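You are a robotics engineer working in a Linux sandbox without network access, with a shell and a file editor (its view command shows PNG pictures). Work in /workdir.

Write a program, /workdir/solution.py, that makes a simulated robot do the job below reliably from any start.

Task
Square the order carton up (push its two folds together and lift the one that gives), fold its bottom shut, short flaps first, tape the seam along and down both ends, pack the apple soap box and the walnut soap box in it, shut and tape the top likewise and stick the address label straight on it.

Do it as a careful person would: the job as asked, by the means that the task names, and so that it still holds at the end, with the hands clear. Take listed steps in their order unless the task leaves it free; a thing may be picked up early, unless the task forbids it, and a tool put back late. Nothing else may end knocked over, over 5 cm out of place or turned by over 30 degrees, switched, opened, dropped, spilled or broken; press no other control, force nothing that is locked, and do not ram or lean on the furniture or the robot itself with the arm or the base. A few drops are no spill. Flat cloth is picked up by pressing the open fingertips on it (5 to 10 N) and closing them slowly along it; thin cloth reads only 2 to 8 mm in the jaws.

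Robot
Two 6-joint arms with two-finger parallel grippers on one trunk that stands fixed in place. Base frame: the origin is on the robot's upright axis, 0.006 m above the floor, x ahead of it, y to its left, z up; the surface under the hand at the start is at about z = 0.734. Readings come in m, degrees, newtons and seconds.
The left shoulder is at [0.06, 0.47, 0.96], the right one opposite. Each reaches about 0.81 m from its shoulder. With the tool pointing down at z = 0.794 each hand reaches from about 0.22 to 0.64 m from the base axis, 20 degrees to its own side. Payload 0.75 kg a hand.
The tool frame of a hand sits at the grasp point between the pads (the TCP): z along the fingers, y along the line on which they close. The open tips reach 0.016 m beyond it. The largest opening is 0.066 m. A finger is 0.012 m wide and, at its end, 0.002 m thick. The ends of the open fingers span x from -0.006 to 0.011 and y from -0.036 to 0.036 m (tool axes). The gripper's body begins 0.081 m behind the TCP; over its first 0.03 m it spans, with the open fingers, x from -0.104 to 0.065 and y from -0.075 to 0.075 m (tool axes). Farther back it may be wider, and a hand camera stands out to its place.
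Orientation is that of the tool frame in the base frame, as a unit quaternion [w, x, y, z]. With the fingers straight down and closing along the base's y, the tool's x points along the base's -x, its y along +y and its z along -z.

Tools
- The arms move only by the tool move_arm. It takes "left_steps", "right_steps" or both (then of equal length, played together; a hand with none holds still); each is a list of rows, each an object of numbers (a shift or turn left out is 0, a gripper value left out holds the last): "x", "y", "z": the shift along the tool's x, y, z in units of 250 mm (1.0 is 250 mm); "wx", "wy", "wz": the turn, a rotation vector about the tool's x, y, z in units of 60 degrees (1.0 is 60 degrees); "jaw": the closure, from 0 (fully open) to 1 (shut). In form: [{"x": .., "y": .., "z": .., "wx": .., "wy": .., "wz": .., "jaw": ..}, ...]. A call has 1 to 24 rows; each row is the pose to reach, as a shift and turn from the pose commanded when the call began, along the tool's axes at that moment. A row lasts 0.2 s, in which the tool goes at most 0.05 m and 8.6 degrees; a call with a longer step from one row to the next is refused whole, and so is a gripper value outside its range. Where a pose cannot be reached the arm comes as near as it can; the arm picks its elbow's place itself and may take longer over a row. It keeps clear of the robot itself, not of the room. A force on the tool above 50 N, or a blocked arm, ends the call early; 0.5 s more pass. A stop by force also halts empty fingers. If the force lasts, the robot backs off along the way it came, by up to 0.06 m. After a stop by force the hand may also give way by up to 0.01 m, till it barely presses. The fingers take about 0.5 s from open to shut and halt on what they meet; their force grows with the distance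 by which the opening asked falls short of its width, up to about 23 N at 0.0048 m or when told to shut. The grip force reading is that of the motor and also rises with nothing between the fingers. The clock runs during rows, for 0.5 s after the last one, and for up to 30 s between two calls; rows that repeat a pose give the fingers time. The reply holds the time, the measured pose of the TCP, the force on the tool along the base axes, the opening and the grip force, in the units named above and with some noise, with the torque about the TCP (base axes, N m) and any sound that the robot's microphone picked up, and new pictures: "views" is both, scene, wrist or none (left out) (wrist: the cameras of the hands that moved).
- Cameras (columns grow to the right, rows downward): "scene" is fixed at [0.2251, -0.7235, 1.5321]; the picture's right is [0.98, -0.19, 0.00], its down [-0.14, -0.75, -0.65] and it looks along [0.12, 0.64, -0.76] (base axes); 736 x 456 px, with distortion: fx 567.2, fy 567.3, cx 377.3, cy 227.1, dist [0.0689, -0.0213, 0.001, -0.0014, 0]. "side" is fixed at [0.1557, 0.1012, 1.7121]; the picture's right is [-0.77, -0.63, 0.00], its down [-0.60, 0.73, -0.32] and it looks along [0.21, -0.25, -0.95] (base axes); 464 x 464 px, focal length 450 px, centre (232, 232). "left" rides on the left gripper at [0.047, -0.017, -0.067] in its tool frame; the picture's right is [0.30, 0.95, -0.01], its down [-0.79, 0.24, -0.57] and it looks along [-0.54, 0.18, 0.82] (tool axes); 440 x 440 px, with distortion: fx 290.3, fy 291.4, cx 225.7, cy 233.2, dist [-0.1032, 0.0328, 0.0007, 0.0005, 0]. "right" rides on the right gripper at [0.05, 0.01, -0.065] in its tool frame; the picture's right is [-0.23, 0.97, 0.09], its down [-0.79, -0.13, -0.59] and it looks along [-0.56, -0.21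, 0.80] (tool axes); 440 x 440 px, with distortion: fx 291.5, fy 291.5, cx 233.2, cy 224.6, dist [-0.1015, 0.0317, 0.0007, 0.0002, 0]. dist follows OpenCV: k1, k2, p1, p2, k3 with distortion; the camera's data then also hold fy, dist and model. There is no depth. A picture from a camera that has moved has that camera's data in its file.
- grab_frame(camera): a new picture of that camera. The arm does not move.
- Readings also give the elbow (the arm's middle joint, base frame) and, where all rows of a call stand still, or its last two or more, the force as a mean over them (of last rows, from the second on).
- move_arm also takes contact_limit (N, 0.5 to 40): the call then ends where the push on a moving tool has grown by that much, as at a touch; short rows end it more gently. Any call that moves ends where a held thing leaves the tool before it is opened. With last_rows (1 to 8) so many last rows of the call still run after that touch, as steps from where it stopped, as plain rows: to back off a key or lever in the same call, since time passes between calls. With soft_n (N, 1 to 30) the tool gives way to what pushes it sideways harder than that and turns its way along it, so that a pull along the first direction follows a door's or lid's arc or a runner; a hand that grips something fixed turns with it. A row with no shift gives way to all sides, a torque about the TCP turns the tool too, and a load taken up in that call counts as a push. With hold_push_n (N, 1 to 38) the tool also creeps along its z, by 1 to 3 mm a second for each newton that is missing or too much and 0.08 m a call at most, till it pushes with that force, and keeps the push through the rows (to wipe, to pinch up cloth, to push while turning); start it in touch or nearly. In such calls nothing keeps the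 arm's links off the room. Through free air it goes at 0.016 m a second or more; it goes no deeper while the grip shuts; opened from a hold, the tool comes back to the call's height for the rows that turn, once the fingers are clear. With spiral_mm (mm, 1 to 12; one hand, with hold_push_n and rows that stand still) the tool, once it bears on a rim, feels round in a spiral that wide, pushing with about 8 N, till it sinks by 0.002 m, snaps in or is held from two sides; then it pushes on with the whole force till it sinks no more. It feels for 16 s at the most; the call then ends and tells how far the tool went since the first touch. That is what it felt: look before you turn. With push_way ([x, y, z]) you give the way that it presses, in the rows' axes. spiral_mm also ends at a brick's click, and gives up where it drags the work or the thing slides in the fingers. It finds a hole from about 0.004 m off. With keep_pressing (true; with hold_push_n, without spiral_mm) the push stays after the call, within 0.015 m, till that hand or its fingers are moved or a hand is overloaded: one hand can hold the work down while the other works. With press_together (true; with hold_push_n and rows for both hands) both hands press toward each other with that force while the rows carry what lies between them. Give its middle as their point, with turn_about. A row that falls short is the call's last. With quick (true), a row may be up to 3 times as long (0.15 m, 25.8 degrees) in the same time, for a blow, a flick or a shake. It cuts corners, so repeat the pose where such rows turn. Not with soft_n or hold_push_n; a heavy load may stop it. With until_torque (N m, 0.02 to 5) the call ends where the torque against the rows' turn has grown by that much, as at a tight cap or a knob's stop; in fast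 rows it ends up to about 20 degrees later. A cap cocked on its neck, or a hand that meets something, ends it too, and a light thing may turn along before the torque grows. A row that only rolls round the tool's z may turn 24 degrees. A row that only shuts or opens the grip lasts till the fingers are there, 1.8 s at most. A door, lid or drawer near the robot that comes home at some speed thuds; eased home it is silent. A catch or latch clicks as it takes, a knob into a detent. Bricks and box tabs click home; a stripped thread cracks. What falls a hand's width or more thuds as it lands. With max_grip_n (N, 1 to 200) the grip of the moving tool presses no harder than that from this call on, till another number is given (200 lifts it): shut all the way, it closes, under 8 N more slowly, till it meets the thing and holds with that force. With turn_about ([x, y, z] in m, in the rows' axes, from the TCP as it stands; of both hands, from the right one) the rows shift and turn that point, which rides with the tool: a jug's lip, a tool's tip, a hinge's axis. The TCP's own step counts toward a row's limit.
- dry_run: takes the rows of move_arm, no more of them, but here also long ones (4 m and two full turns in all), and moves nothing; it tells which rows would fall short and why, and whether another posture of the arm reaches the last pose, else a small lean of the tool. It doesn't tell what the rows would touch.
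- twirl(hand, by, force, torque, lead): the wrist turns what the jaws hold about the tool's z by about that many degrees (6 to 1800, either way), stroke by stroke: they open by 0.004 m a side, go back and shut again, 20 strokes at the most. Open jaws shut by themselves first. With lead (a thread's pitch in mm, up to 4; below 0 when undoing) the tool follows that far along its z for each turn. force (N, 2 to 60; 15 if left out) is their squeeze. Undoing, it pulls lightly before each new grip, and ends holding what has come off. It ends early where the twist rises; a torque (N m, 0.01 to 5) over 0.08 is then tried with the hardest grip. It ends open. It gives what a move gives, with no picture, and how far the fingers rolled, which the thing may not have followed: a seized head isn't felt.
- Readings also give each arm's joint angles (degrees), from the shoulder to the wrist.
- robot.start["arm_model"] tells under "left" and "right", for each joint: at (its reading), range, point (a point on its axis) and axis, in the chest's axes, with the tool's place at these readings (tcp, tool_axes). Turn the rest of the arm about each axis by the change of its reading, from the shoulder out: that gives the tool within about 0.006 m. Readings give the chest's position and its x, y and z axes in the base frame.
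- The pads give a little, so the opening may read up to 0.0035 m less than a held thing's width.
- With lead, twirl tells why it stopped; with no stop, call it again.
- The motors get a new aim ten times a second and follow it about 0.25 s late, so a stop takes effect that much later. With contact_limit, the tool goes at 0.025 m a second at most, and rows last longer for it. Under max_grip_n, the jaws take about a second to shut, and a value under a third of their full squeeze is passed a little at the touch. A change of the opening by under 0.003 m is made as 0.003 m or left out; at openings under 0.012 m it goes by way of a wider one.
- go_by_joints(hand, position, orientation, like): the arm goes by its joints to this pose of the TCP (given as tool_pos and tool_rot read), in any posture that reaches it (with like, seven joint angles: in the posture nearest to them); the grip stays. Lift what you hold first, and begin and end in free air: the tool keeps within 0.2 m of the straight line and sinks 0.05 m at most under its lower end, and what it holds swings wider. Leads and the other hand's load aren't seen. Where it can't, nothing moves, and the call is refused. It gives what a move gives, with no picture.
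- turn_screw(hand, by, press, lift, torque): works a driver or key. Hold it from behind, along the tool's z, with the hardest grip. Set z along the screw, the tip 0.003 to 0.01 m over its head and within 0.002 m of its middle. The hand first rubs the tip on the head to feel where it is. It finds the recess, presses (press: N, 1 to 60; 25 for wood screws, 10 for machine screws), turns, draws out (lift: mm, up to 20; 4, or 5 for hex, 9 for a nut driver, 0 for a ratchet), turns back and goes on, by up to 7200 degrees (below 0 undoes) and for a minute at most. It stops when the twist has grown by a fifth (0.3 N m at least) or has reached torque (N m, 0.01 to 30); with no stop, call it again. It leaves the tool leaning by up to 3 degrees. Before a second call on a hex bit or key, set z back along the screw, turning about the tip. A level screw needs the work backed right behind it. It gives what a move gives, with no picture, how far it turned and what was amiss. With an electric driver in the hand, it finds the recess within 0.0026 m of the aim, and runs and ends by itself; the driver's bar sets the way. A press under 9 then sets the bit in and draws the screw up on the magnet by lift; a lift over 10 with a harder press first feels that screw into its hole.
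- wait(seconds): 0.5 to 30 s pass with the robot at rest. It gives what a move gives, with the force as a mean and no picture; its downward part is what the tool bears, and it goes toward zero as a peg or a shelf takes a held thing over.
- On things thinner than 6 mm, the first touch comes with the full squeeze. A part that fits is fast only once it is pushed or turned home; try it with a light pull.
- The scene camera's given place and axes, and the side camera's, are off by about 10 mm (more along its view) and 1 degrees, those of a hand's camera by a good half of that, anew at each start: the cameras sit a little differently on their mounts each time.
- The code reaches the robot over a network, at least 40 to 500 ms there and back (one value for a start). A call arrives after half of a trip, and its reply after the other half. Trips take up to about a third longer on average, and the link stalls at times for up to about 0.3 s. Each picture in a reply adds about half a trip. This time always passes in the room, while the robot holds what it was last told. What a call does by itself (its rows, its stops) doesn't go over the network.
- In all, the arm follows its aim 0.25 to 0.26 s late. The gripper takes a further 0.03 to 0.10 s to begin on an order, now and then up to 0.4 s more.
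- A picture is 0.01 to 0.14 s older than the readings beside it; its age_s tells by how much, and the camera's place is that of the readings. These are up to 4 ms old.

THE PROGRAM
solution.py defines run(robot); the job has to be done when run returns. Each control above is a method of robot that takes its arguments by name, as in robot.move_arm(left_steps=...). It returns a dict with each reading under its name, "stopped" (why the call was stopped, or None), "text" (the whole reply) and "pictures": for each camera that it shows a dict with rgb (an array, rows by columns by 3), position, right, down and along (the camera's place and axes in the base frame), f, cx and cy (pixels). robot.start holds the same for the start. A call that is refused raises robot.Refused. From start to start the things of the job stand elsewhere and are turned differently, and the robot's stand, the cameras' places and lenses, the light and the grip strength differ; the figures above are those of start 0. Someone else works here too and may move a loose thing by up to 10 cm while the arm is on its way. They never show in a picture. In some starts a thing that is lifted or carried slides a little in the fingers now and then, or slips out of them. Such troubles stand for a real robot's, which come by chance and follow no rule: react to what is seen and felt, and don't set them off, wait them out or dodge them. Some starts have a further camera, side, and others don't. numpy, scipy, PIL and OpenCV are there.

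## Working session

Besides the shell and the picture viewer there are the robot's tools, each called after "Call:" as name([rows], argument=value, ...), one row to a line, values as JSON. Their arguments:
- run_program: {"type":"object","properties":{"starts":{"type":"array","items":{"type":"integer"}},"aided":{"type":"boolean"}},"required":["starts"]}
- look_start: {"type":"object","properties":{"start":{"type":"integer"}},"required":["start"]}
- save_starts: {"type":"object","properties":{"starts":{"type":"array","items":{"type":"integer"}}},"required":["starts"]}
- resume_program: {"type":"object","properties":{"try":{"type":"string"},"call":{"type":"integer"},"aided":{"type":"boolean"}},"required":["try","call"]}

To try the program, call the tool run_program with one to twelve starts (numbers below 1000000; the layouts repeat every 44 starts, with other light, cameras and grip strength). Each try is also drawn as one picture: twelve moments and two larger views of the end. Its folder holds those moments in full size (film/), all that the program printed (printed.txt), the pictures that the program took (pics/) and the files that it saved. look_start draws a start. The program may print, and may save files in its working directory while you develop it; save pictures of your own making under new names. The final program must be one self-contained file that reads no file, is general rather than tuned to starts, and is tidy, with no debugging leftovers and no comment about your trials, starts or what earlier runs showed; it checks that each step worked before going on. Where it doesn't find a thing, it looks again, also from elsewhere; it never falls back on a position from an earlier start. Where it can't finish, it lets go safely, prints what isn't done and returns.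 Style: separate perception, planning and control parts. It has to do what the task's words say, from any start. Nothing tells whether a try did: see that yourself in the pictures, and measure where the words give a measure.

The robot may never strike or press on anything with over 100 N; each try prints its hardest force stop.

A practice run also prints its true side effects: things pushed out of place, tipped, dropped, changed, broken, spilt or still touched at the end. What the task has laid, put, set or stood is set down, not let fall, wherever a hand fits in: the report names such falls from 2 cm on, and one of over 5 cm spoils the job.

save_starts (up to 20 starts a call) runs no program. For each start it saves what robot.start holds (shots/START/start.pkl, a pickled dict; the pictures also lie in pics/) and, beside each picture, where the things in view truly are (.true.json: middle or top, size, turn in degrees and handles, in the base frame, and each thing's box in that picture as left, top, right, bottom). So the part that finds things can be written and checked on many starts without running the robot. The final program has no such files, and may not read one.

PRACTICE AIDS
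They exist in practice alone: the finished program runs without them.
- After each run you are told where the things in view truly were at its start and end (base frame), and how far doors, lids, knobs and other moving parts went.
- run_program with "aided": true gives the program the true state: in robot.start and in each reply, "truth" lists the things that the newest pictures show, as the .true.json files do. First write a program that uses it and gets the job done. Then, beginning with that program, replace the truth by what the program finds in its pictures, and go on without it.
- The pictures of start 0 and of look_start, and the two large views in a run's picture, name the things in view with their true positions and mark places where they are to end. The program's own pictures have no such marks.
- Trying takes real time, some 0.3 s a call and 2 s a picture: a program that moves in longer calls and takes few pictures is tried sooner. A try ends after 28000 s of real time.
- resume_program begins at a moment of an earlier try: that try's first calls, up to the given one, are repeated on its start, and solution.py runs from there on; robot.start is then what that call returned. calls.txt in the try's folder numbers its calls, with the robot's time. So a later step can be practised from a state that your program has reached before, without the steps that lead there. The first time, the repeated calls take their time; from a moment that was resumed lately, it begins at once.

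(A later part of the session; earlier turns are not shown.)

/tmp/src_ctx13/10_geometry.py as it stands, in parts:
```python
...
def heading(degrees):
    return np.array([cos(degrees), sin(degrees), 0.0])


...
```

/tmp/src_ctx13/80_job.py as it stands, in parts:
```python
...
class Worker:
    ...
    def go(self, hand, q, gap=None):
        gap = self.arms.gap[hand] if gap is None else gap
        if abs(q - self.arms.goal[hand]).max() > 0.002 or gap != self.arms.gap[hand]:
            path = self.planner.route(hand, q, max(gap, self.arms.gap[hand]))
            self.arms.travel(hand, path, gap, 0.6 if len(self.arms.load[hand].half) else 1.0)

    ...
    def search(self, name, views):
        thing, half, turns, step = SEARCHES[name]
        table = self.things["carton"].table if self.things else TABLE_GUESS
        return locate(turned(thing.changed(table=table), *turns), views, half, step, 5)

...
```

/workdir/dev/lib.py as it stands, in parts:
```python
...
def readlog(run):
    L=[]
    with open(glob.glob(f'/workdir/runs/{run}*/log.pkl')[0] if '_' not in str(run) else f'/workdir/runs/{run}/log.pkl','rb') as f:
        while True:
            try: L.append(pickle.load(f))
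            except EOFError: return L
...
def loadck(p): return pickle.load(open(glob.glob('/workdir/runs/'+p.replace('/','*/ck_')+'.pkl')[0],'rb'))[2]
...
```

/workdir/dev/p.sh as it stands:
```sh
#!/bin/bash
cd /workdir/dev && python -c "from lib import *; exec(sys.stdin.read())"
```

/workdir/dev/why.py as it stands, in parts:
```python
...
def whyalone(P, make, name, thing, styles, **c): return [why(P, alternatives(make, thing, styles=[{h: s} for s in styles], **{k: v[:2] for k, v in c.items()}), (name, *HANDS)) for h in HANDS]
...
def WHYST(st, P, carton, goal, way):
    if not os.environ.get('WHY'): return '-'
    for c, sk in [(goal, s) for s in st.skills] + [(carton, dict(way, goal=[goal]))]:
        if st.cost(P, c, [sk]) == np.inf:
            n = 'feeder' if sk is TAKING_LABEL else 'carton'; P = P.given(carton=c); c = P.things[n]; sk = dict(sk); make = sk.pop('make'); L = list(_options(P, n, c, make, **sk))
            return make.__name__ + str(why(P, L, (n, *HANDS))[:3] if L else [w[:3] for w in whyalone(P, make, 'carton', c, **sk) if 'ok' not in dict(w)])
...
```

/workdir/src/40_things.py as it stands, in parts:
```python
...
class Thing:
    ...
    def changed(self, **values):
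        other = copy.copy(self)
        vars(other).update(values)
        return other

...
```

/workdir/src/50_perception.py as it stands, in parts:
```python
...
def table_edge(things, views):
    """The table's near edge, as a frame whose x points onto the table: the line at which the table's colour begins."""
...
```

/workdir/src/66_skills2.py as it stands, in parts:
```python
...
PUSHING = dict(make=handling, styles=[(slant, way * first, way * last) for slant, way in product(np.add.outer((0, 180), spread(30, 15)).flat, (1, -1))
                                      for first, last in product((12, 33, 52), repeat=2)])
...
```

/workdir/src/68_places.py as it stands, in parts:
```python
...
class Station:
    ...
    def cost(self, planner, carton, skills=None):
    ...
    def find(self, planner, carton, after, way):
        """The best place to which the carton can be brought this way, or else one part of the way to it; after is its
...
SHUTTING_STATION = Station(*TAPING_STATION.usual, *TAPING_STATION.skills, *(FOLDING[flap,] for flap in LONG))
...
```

```bash
cd /workdir && grep -n "slopes\|\.tone\|DIRECTIONS =\|\.picture\|\.rgb" src/*.py | cut -c1-170; sed -n '/def sample/,$p' src/30_vision.py; sed -n '/^class Calibration/,/^def agreement/p' src/50_perception.py; sed -n '/^def table_edge/,$p' src/50_perception.py
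```

```text
src/30_vision.py:7:DIRECTIONS = 12  # edges are sorted into so many directions
src/30_vision.py:67:        self.name, self.picture, self.joints, self.gaps = name, picture, joints, gaps
src/30_vision.py:77:        self.rgb = cv2.remap(rgb, source, None, cv2.INTER_CUBIC, borderMode=cv2.BORDER_REPLICATE)
src/30_vision.py:80:        self.tone = np.log(cv2.GaussianBlur(self.rgb.astype(np.float32), (0, 0), 0.7) + 30)
src/30_vision.py:81:        self.slopes = [cv2.Scharr(self.tone, -1, dx, 1 - dx, scale=1 / 32) for dx in (1, 0)]
src/30_vision.py:128:            dx, dy = self.slopes
src/30_vision.py:154:            red, green, blue = np.log(cv2.GaussianBlur(self.rgb.astype(np.float32), (0, 0), 1) + 15).transpose(2, 0, 1)
src/30_vision.py:169:        dx, dy = (sum(self.sample(slope, probe + k * aside) for k in (-1, 0, 1)) / 3 for slope in self.slopes)
src/40_things.py:151:    """The address label. table is the height of its middle; it slopes down along its y, and droops to one side."""
src/50_perception.py:123:    tones, (alike, _) = view.tone[view.index(view.project(floor))], view.likeness(floor, tint)
src/50_perception.py:137:        shown, hue = view.clear[at] & ~hidden(points, view.eye, solids), view.tone[at] @ [1, -1, 0]
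src/50_perception.py:246:    view = View("", dict(views[0].picture, rgb=np.mean([view.picture["rgb"] for view in views], 0)), None, None)
    def sample(self, image, at):
        values = cv2.remap(image, np.clip(at, -9, 9999).reshape(len(at), -1, 2).astype(np.float32), None, cv2.INTER_LINEAR)
        return values.reshape(at.shape[:-1] + image.shape[2:])

    def match(self, at, normals, reach):
        """For each point, the likeliest edge on its normal: where it is, and a weight."""
        offsets = np.arange(-np.ceil(2 * reach) - 1, np.ceil(2 * reach) + 2)
        probe = at[:, None] + offsets[:, None] * normals[:, None]
        aside = normals[:, None, ::-1] * [1.2, -1.2]
        dx, dy = (sum(self.sample(slope, probe + k * aside) for k in (-1, 0, 1)) / 3 for slope in self.slopes)
        nx, ny = normals.T[:, :, None, None]
        across = np.sqrt(((dx * nx + dy * ny) ** 2).mean(2))
        strength = np.maximum(across - 1.5 * np.sqrt(((dx * ny - dy * nx) ** 2).mean(2)), 0)[:, 1:-1]
        before, here, after = across[:, :-2], across[:, 1:-1], across[:, 2:]
        place = offsets[1:-1] + 0.5 * (after - before) / np.maximum(2 * here - before - after, 1e-6)
        weight = (here >= before) * (here > after) * strength ** 2 / (strength ** 2 + 0.03 ** 2)
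        best = np.arange(len(at)), (weight * np.exp(-0.5 * (place / reach) ** 2)).argmax(1)
        found = at + np.clip(place[best], -99, 99)[:, None] * normals
        return found, weight[best] * self.clear[self.index(at)] * ~claimed(at, normals, found)


def claimed(at, normals, found):
    """Which found edges lie clearly nearer to another, parallel line of the outline than to the one that sought them."""
    tangents = normals[:, ::-1] * [1, -1]
    across = abs(found @ normals.T - (at * normals).sum(1))
    along = abs(found @ tangents.T - (at * tangents).sum(1))
    return ((abs(normals @ normals.T) > 0.98) & (along < 7) & (across < np.diag(across)[:, None] - 0.6)).any(1)


def settle(arrange, x, views, reaches, steady=0.25):
    """Fit parameters to the edges in the views, by Gauss-Newton steps with fresh matches and a narrowing search.

    x is scaled so that its prior is a unit normal distribution. arrange(x) gives an outline, the boxes that may hide
    it and the pose of each view's camera. Each camera may besides be turned a little, by about steady degrees.
    """
    turns = np.zeros((len(views), 3))

    def seen(x):
        outline, solids, cameras = arrange(x)
        return outline, solids, np.array(cameras) @ pose(R=Rotation.from_rotvec(np.radians(steady) * turns).as_matrix())

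    for reach in reaches:
        outline, solids, cameras = seen(x)
        nudged = [seen(x + nudge) for nudge in 1e-4 * np.eye(len(x))]
        normal, gradient = np.eye(len(x) + turns.size), np.concatenate([x, turns.ravel()])
        for k, view in enumerate(views):
            view.T = cameras[k]
            shown = np.nonzero(view.sees(outline, solids) & view.clear[view.index(view.project(outline.points))])[0]
            if not len(shown):
                continue
            at, normals = view.normals(outline[shown])
            found, weight = view.match(at, normals, reach)
            local = (outline.points[shown] - view.eye) @ view.T[:3, :3]
            moved = [(o.points[shown] - T[k, :3, 3]) @ T[k, :3, :3] for o, _, T in nudged]
            moved += [local - 1e-4 * np.radians(steady) * np.cross(axis, local) for axis in np.eye(3)]
            J = ((view.pixels(np.array(moved)) - at) * normals).sum(2) / 1e-4
            miss = ((at - found) * normals).sum(1)
            weight = weight / (1 + (miss / (0.8 * reach)) ** 2) ** 2
            columns = np.r_[:len(x), len(x) + 3 * k:len(x) + 3 * k + 3]
            normal[np.ix_(columns, columns)] += (J * weight) @ J.T
            gradient[columns] += J @ (weight * miss)
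        step = np.linalg.solve(normal, gradient)
        x, turns = x - step[:len(x)], turns - step[len(x):].reshape(-1, 3)
    for view, camera in zip(views, arrange(x)[2]):
        view.T = camera
    return x
class Calibration:
    """What the readings get wrong: each arm's base and joint zeros, and how each camera sits."""

    ARM = np.r_[[0.006] * 3, [0.008] * 3, np.radians([1.2, 1, 1, 4, 2.5, 4])]
    HAND_CAMERA = np.r_[[0.0006] * 3, 0.008, 0.008, 0.004]  # turning about the fingertips
    FIXED_CAMERA = np.r_[0.008, 0.008, 0.015, [0.015] * 3]

    def __init__(self, cameras):
        self.cameras = list(cameras)
        self.arms = {hand: Arm(hand) for hand in HANDS}
        self.seats = dict.fromkeys(HANDS, np.eye(4))
        self.adopt(np.zeros(24 + 6 * len(self.cameras)))

    def adopt(self, x):
        self.x = x
        for arm, errors in zip(self.arms.values(), x[:24].reshape(2, 12) * self.ARM):
            arm.base, arm.offsets = pose(arm.shoulder) @ untwist(errors[:6]), errors[6:]
        doubts = [self.HAND_CAMERA if name in HANDS else self.FIXED_CAMERA for name in self.cameras]
        self.mounts = dict(zip(self.cameras, untwist(x[24:].reshape(-1, 6) * doubts)))
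        for hand, seat in self.seats.items():
            self.mounts[hand] = seat @ pose(0.097 * UP) @ self.mounts[hand] @ pose(-0.097 * UP)

    def true_poses(self, views):
        poses = np.array([view.given @ self.mounts[view.name] for view in views])
        for hand, arm in self.arms.items():
            own = [k for k, view in enumerate(views) if view.name == hand]
            if own:
                q = np.array([views[k].joints[hand] for k in own])
                poses[own] = arm.forward(q) @ inverse(Arm(hand).forward(q)) @ poses[own]
        return poses

    def prepare(self, view, margin=0.008):
        """Put a view's camera where it truly is, and leave the robot out of its picture."""
        view.T = self.true_poses([view])[0]
        hulls = [STAND.grown(margin - 0.004).corners()]
        for hand, arm in self.arms.items():
            q, gap = view.joints[hand], view.gaps[hand]
            own = hand == view.name
            hulls.append(apply(arm.forward(q), finger_wedges(gap)) if own else arm.boxes(q, gap).grown(margin).corners())
        view.cover(np.concatenate(hulls))
        return view

    def improve(self, things, views, reaches, steady=0.15):
        """Fit the errors, the table's height and the places of the things to the views, all together."""
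        count = len(self.x)

        def moved(x):
            steps = x[count + 1:].reshape(-1, 3) * (0.03, 0.03, 5)
            return [thing.changed(x=thing.x + dx, y=thing.y + dy, yaw=thing.yaw + turn, table=things[0].table + 0.03 * x[count])
                    for thing, (dx, dy, turn) in zip(things, steps)]

        def arrange(x):
            self.adopt(x[:count])
            now = moved(x)
            return Outline.joined([thing.outline() for thing in now]), sum((thing.solids() for thing in now), Boxes()), self.true_poses(views)

        return moved(settle(arrange, np.r_[self.x, np.zeros(1 + 3 * len(things))], views, reaches, steady))

    def begin(self, carton, views, mounts):
        """A first calibration, on the flat carton. Gives where that lies."""
        self.seats = {hand: seat_of(mounts[hand], [view for view in views if view.name == hand]) for hand in HANDS}
        self.adopt(0 * self.x)
        for margin, span in ((0.025, 11), (0.015, 7), (0.01, 3)):
            carton = self.rough(carton, [self.prepare(view, margin) for view in views], span)
        return self.improve([carton], [self.prepare(view) for view in views], (4, 3, 2, 1.5, 1, 1))[0]

    def rough(self, carton, views, span):
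        """Fit each view's camera to the flat carton on its own, and the errors to those poses."""
        poses = [pose_over(carton, view, span if view.name in HANDS else 3) for view in views]
        weights = np.array([np.clip(evidence(carton, [view]) / 30, 0, 1) for view in views])
        marks = carton.outline().points[::40]

        def sights(cameras):
            return (marks - cameras[:, None, :3, 3]) @ cameras[:, :3, :3]

        wanted = sights(np.array(poses))

        def misfit(x):
            self.adopt(x[4:])
            cameras = pose(x[:3] * 0.02) @ about(carton.place, UP, x[3] * 2) @ self.true_poses(views)
            off = (sights(cameras) - wanted).reshape(len(views), -1) / (0.004 * np.sqrt(len(marks)))
            size = (off * off).sum(1, keepdims=True) + 1e-9
            return np.r_[x, (2 * weights[:, None] * off * np.sqrt(6 * np.log1p(size / 6) / size)).ravel()]

        x = least_squares(misfit, np.zeros(4 + len(self.x))).x
        self.adopt(x[4:])
        place = carton.place - x[:3] * 0.02
        return carton.changed(x=place[0], y=place[1], table=place[2], yaw=carton.yaw - x[3] * 2)


FINGER_EDGES = Outline.joined([Outline.line(*np.multiply(ends, (1, side, 1)) / 1000, count, (-UP, -UP)) for side in (1, -1) for *ends, count in (
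    ((-13.6, 35.9, -15.6), (-2.3, 32.8, 16), 14), ((-2.3, 32.8, 16), (8, 32.9, 16.3), 6), ((7.4, 34.7, 16.2), (12.2, 45.4, -8.1), 14))])


def seat_of(mount, views):
    """How a hand's camera is off its stated mount. The open fingers tell, which alone stand still in its pictures."""
    view = View("", dict(views[0].picture, rgb=np.mean([view.picture["rgb"] for view in views], 0)), None, None)
    view.T = mount
    shifts = np.array(list(product(spread(0.014, 0.002), spread(0.014, 0.002), spread(0.021, 0.003))))
    seen = apply(inverse(mount), FINGER_EDGES.points) - shifts[:, None]
    start = pose(shifts[view.support(view.pixels(seen), view.normals(FINGER_EDGES)[1], 7)[0].sum(1).argmax()])
    settle(lambda x: (FINGER_EDGES, HAND_BOXES[:1], [mount @ start @ untwist(x * 0.008)]), np.zeros(6), [view], (6, 4, 3, 2, 1.3, 1), 0.01)
    return inverse(mount) @ view.T


def pose_over(thing, view, span):
    """Find a camera's pose from a thing in its picture, though it may be turned by so many degrees."""
    outline, solids = thing.outline(), thing.solids()
    shown = outline[view.sees(outline, solids)][::3]
    turns = np.stack(np.meshgrid(spread(span, 1), spread(span, 1), spread(span, 2.5)), -1).reshape(-1, 3)
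    turns = Rotation.from_rotvec(np.radians(turns)).as_matrix()
    support, clear = view.support(view.pixels((shown.points - view.eye) @ view.T[:3, :3] @ turns), view.normals(shown)[1], 7)
    start = view.T @ pose(R=turns[(support - CHANCE * clear).sum(1).argmax()])
    settle(lambda x: (outline, solids, [start @ untwist(x * np.repeat([0.006, 0.03], 3))]), np.zeros(6), [view], (6, 4, 3, 2, 1.3, 1))
    return view.T
def table_edge(things, views):
    """The table's near edge, as a frame whose x points onto the table: the line at which the table's colour begins."""
    solids, table = sum((thing.solids() for thing in things), Boxes()).grown(0.006), things[0].table
    xs, ys, best = np.arange(0.12, 0.45, 0.005), np.arange(-0.55, 0.38, 0.015), (-1, None)
    points = np.stack(np.meshgrid(xs, ys, [table]), -1).reshape(-1, 3)
    seen, alike = 0, 0
    for view in views:
        at = view.index(view.project(points))
        shown, hue = view.clear[at] & ~hidden(points, view.eye, solids), view.tone[at] @ [1, -1, 0]
        usual = hue[shown & (points[:, 0] > 0.36)]
        if len(usual) > 50:
            seen, alike = seen + shown, alike + shown * (hue > 0.6 * np.median(usual))
    wood = ((alike > 0.7 * seen) | hidden(points, points.mean(0) + 9 * UP, solids)).reshape(len(ys), len(xs))
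    for turn in spread(12, 1):
        profile = np.mean([np.interp(xs - y * sin(turn), xs, row) for y, row in zip(ys, wood)], 0)
        rise = ndimage.gaussian_filter1d(profile, 2, order=1)
        if rise.max() > best[0]:
            best = rise.max(), pose((xs[rise.argmax()], 0, table), rotation(UP, turn))
    return best[1]


class Calibration:
    """What the readings get wrong: each arm's base and joint zeros, and how each camera sits."""

    ARM = np.r_[[0.006] * 3, [0.008] * 3, np.radians([1.2, 1, 1, 4, 2.5, 4])]
    HAND_CAMERA = np.r_[[0.0006] * 3, 0.008, 0.008, 0.004]  # turning about the fingertips
    FIXED_CAMERA = np.r_[0.008, 0.008, 0.015, [0.015] * 3]

    def __init__(self, cameras):
        self.cameras = list(cameras)
        self.arms = {hand: Arm(hand) for hand in HANDS}
        self.seats = dict.fromkeys(HANDS, np.eye(4))
        self.adopt(np.zeros(24 + 6 * len(self.cameras)))

    def adopt(self, x):
        self.x = x
        for arm, errors in zip(self.arms.values(), x[:24].reshape(2, 12) * self.ARM):
            arm.base, arm.offsets = pose(arm.shoulder) @ untwist(errors[:6]), errors[6:]
        doubts = [self.HAND_CAMERA if name in HANDS else self.FIXED_CAMERA for name in self.cameras]
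        self.mounts = dict(zip(self.cameras, untwist(x[24:].reshape(-1, 6) * doubts)))
        for hand, seat in self.seats.items():
            self.mounts[hand] = seat @ pose(0.097 * UP) @ self.mounts[hand] @ pose(-0.097 * UP)

    def true_poses(self, views):
        poses = np.array([view.given @ self.mounts[view.name] for view in views])
        for hand, arm in self.arms.items():
            own = [k for k, view in enumerate(views) if view.name == hand]
            if own:
                q = np.array([views[k].joints[hand] for k in own])
                poses[own] = arm.forward(q) @ inverse(Arm(hand).forward(q)) @ poses[own]
        return poses

    def prepare(self, view, margin=0.008):
        """Put a view's camera where it truly is, and leave the robot out of its picture."""
        view.T = self.true_poses([view])[0]
        hulls = [STAND.grown(margin - 0.004).corners()]
        for hand, arm in self.arms.items():
            q, gap = view.joints[hand], view.gaps[hand]
            own = hand == view.name
            hulls.append(apply(arm.forward(q), finger_wedges(gap)) if own else arm.boxes(q, gap).grown(margin).corners())
        view.cover(np.concatenate(hulls))
        return view

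    def improve(self, things, views, reaches, steady=0.15):
        """Fit the errors, the table's height and the places of the things to the views, all together."""
        count = len(self.x)

        def moved(x):
            steps = x[count + 1:].reshape(-1, 3) * (0.03, 0.03, 5)
            return [thing.changed(x=thing.x + dx, y=thing.y + dy, yaw=thing.yaw + turn, table=things[0].table + 0.03 * x[count])
                    for thing, (dx, dy, turn) in zip(things, steps)]

        def arrange(x):
            self.adopt(x[:count])
            now = moved(x)
            return Outline.joined([thing.outline() for thing in now]), sum((thing.solids() for thing in now), Boxes()), self.true_poses(views)

        return moved(settle(arrange, np.r_[self.x, np.zeros(1 + 3 * len(things))], views, reaches, steady))

    def begin(self, carton, views, mounts):
        """A first calibration, on the flat carton. Gives where that lies."""
        self.seats = {hand: seat_of(mounts[hand], [view for view in views if view.name == hand]) for hand in HANDS}
        self.adopt(0 * self.x)
        for margin, span in ((0.025, 11), (0.015, 7), (0.01, 3)):
            carton = self.rough(carton, [self.prepare(view, margin) for view in views], span)
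        return self.improve([carton], [self.prepare(view) for view in views], (4, 3, 2, 1.5, 1, 1))[0]

    def rough(self, carton, views, span):
        """Fit each view's camera to the flat carton on its own, and the errors to those poses."""
        poses = [pose_over(carton, view, span if view.name in HANDS else 3) for view in views]
        weights = np.array([np.clip(evidence(carton, [view]) / 30, 0, 1) for view in views])
        marks = carton.outline().points[::40]

        def sights(cameras):
            return (marks - cameras[:, None, :3, 3]) @ cameras[:, :3, :3]

        wanted = sights(np.array(poses))

        def misfit(x):
            self.adopt(x[4:])
            cameras = pose(x[:3] * 0.02) @ about(carton.place, UP, x[3] * 2) @ self.true_poses(views)
            off = (sights(cameras) - wanted).reshape(len(views), -1) / (0.004 * np.sqrt(len(marks)))
            size = (off * off).sum(1, keepdims=True) + 1e-9
            return np.r_[x, (2 * weights[:, None] * off * np.sqrt(6 * np.log1p(size / 6) / size)).ravel()]

        x = least_squares(misfit, np.zeros(4 + len(self.x))).x
        self.adopt(x[4:])
        place = carton.place - x[:3] * 0.02
        return carton.changed(x=place[0], y=place[1], table=place[2], yaw=carton.yaw - x[3] * 2)


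FINGER_EDGES = Outline.joined([Outline.line(*np.multiply(ends, (1, side, 1)) / 1000, count, (-UP, -UP)) for side in (1, -1) for *ends, count in (
    ((-13.6, 35.9, -15.6), (-2.3, 32.8, 16), 14), ((-2.3, 32.8, 16), (8, 32.9, 16.3), 6), ((7.4, 34.7, 16.2), (12.2, 45.4, -8.1), 14))])


def seat_of(mount, views):
    """How a hand's camera is off its stated mount. The open fingers tell, which alone stand still in its pictures."""
    view = View("", dict(views[0].picture, rgb=np.mean([view.picture["rgb"] for view in views], 0)), None, None)
    view.T = mount
    shifts = np.array(list(product(spread(0.014, 0.002), spread(0.014, 0.002), spread(0.021, 0.003))))
    seen = apply(inverse(mount), FINGER_EDGES.points) - shifts[:, None]
    start = pose(shifts[view.support(view.pixels(seen), view.normals(FINGER_EDGES)[1], 7)[0].sum(1).argmax()])
    settle(lambda x: (FINGER_EDGES, HAND_BOXES[:1], [mount @ start @ untwist(x * 0.008)]), np.zeros(6), [view], (6, 4, 3, 2, 1.3, 1), 0.01)
    return inverse(mount) @ view.T


def pose_over(thing, view, span):
    """Find a camera's pose from a thing in its picture, though it may be turned by so many degrees."""
    outline, solids = thing.outline(), thing.solids()
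    shown = outline[view.sees(outline, solids)][::3]
    turns = np.stack(np.meshgrid(spread(span, 1), spread(span, 1), spread(span, 2.5)), -1).reshape(-1, 3)
    turns = Rotation.from_rotvec(np.radians(turns)).as_matrix()
    support, clear = view.support(view.pixels((shown.points - view.eye) @ view.T[:3, :3] @ turns), view.normals(shown)[1], 7)
    start = view.T @ pose(R=turns[(support - CHANCE * clear).sum(1).argmax()])
    settle(lambda x: (outline, solids, [start @ untwist(x * np.repeat([0.006, 0.03], 3))]), np.zeros(6), [view], (6, 4, 3, 2, 1.3, 1))
    return view.T
```

```bash
cd /workdir && dev/p.sh <<'EOF'
import time
j=loadck('090_start53/11'); P=j.planner; c=j.things['carton']; print(c.place,c.yaw,c.flaps, j.things['feeder'].place, P.table_edge[:2,[0,3]].ravel())
t=time.time(); g=SHUTTING_STATION.find(P,c,c,PUSHING); print('goal',g.place,g.yaw,time.time()-t, SHUTTING_STATION.cost(P,g))
j=loadck('090_start53/11r1'); P=j.planner; c=j.things['carton']; print(c.place,c.yaw)
os.environ['WHY']='1'
print(WHYST(SHUTTING_STATION,P,c,c,PUSHING))
sk=dict(PUSHING,goal=[c]); make=sk.pop('make'); print([w[:6] for w in whyalone(P,make,'carton',c,**sk)])
for az in (130,138,146):
  print(az)
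  for x in (0.35,0.375,0.4,0.425,0.45):
    row=[]
    for y in (-0.18,-0.155,-0.13,-0.105,-0.08,-0.055):
        g=c.changed(x=x,y=y,yaw=az)
        row.append(''.join('THA01'[k] if SHUTTING_STATION.cost(P,g,[s])<np.inf else '.' for k,s in enumerate(SHUTTING_STATION.skills)))
    print(x,*row)
EOF
```

```text
[ 0.3456 -0.0172  0.7428] 106.15501155286768 [ 0.0613 95.     -1.461  95.    ] [0.5379 0.0719 0.7428] [1.   0.17 0.   0.  ]
goal [ 0.395  -0.07    0.7428] 138.0 48.910725116729736 3.818288447381465
[ 0.3695 -0.0607  0.7428] 135.37473581320447
taping[('r reach p3', 1)]
[[('l j1 p0', 42), ('l j1 p2', 24), ('l d405-stand p0', 17), ('l finger-stand p0', 15), ('l cam-stand p0', 14), ('jump', 12)], [('r reach p0', 112), ('ok', 24), ('r j1 p0', 18), ('r reach p4', 16), ('r j1 p4', 10)]]
130
0.35 THA01 THA01 THA01 .HA01 .HA01 .HA01
0.375 TH.01 THA01 THA01 .HA01 .HA01 .HA01
0.4 TH.0. THA01 THA01 .HA01 .HA01 .HA01
0.425 TH... TH.0. TH.0. .HA01 .HA01 .HA01
0.45 TH... TH... TH.0. .H.0. .HA01 .HA01
138
0.35 THA01 THA01 THA01 THA01 THA01 .HA01
0.375 THA01 THA01 THA01 THA01 THA01 .HA01
0.4 THA01 THA01 THA01 THA01 THA01 .HA01
0.425 TH... THA01 THA01 THA01 THA01 .HA01
0.45 TH... TH.0. THA01 THA01 THA01 .HA01
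146
0.35 .HA01 .HA01 .HA01 .HA01 .HA01 .HA01
0.375 THA01 THA01 THA01 THA01 THA01 THA01
0.4 THA01 THA01 THA01 THA01 THA01 THA01
0.425 THA01 THA01 THA01 THA01 THA01 THA01
0.45 T...1 THA01 THA01 THA01 THA01 THA01
```

```bash
cd /workdir && cat > dev/moves.py <<'EOF'
import re,sys
def moves(pat):
  for r in sorted(glob.glob('/workdir/runs/'+pat)):
    L=open(r+'/dbg.txt').read().split('\n'); run=r.split('/')[-1]; log=[e for e in readlog(run) if 'cam' in e]; out=[]; step=0; last=None; sp=0
    for l in L:
        m=re.search(r'===== (\d+)',l)
        if m: step=m.group(1)
        if 'move the carton' in l: sp=0
        if '  spread' in l: sp+=1; n0=int(l.split()[0])
        m=re.search(r"see carton \{'x': ([-\d.]+), 'y': ([-\d.]+), 'yaw': ([-\d.]+)",l)
        if m:
            now=np.array(m.groups(),float)
            if sp>=4:
                g=next(e for e in log if e['n']>n0)['things']['carton'][1]; g=np.array([g['x'],g['y'],g['yaw']]); a=heading(g[2])[:2]; b=heading(g[2]-90)[:2]; mid=heading((g[2]+last[2])/2)[:2]
                if step!='3': out.append('s%s go(%d %d %d°) err(%d %d %d°)'%(step,1e3*(g-last)[:2]@mid,1e3*np.cross([*(g-last)[:2],0],[*mid,0])[2],g[2]-last[2],1e3*(now-g)[:2]@a,1e3*(now-g)[:2]@b,now[2]-g[2]))
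            last=now; sp=0
    print(run,*out,sep=' | ')
EOF
dev/p.sh <<'EOF'
exec(open('/workdir/dev/moves.py').read()); moves('089*'); moves('090*')
EOF
```

```text
089_start44
089_start48 | s5 go(-57 1 26°) err(2 0 0°) | s7 go(44 -4 -42°) err(0 0 -1°) | s7 go(31 39 9°) err(0 0 0°) | s11 go(-56 -1 30°) err(1 3 -1°)
089_start53
089_start62
089_start63 | s5 go(-23 -5 26°) err(3 38 2°) | s7 go(0 -30 -39°) err(1 -5 0°) | s7 go(68 -23 8°) err(1 -4 0°) | s11 go(-90 2 28°) err(1 5 -3°)
089_start80 | s5 go(-56 3 27°) err(4 3 0°) | s7 go(41 0 -40°) err(0 0 0°) | s7 go(33 40 9°) err(0 -6 1°) | s11 go(-93 8 30°) err(0 0 -2°)
090_start44 | s5 go(-38 18 16°) err(2 -39 3°) | s5 go(7 60 5°) err(1 -42 1°) | s7 go(5 -1 0°) err(3 4 0°) | s7 go(0 0 0°) err(3 -1 -1°) | s7 go(0 1 0°) err(4 -4 -1°) | s7 go(12 0 -29°) err(3 -24 -1°) | s7 go(40 5 -26°) err(0 3 -2°) | s7 go(0 -3 1°) err(0 0 0°) | s7 go(0 0 0°) err(-1 2 0°) | s7 go(1 -2 0°) err(0 3 -1°) | s7 go(-1 -3 0°) err(0 0 0°)
090_start49 | s5 go(-35 13 25°) err(2 -2 -2°) | s7 go(-7 -3 -19°) err(-1 16 0°) | s7 go(22 -4 0°) err(0 0 0°) | s7 go(55 -51 -8°) err(1 2 -1°) | s11 go(-69 11 30°) err(2 17 0°)
090_start50
090_start53 | s5 go(-57 -2 24°) err(4 -14 1°) | s7 go(29 3 -39°) err(4 -18 0°) | s7 go(56 38 8°) err(1 -3 0°) | s11 go(-73 16 29°) err(22 -8 -1°)
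090_start54 | s5 go(-60 2 25°) err(0 22 2°) | s7 go(41 -21 -33°) err(5 -27 -1°) | s7 go(-19 0 -7°) err(2 -2 0°) | s7 go(54 19 9°) err(1 0 0°) | s11 go(-94 -1 28°) err(1 0 -3°)
090_start56 | s5 go(-58 2 25°) err(2 24 -2°) | s5 go(-2 -24 2°) err(0 -3 0°) | s7 go(49 9 -42°) err(4 5 3°) | s7 go(33 36 6°) err(0 -1 0°) | s11 go(-59 -5 30°) err(0 7 -3°) | s11 go(-35 -5 2°) err(3 5 -4°)
090_start62 | s5 go(-39 17 25°) err(3 -42 0°) | s7 go(-1 2 -41°) err(3 -24 0°) | s7 go(108 23 0°) err(1 0 0°) | s11 go(-114 4 29°) err(4 10 -2°) | s11 go(-20 9 10°) err(0 0 -1°)
090_start74 | s5 go(-56 2 24°) err(5 20 1°) | s7 go(25 -4 -40°) err(1 0 0°) | s7 go(38 -10 8°) err(1 -1 0°) | s11 go(-40 -27 28°) err(1 6 -1°)
```

```bash
cd /workdir && wc -l src/*.py && cat build.sh
```

```text
   177 src/10_geometry.py
   104 src/20_robot.py
   227 src/30_vision.py
   206 src/40_things.py
   264 src/50_perception.py
   263 src/60_planning.py
   125 src/65_skills.py
   270 src/66_skills2.py
   187 src/68_places.py
   194 src/70_control.py
   231 src/80_job.py
   361 src/85_steps.py
    21 src/90_run.py
  2630 total
#!/bin/bash
# build.sh final | build.sh [LAST step count] [RESUME ck path] [experiment file]
cd /workdir
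if [ "$1" = final ]; then cat src/*.py | grep -v '#D$' > solution.py; else
cat src/*.py dev/harness.py dev/why.py > solution.py
echo "LAST = ${1:-99}; RESUME = '/workdir/${2}'" >> solution.py
[ -n "$3" ] && cat "$3" >> solution.py
[ -n "$2" ] && python -c "
import pickle,sys
exec(open('/workdir/solution.py').read())
for f in sorted(glob.glob(RESUME.replace('@','*'))): n,k,j=pickle.load(open(f,'rb')); print(f.split('/')[-2],'resume at call',n,'step',k,'clock',j.arms.reading['clock'])"
fi
python -m py_compile solution.py && wc -l solution.py
```

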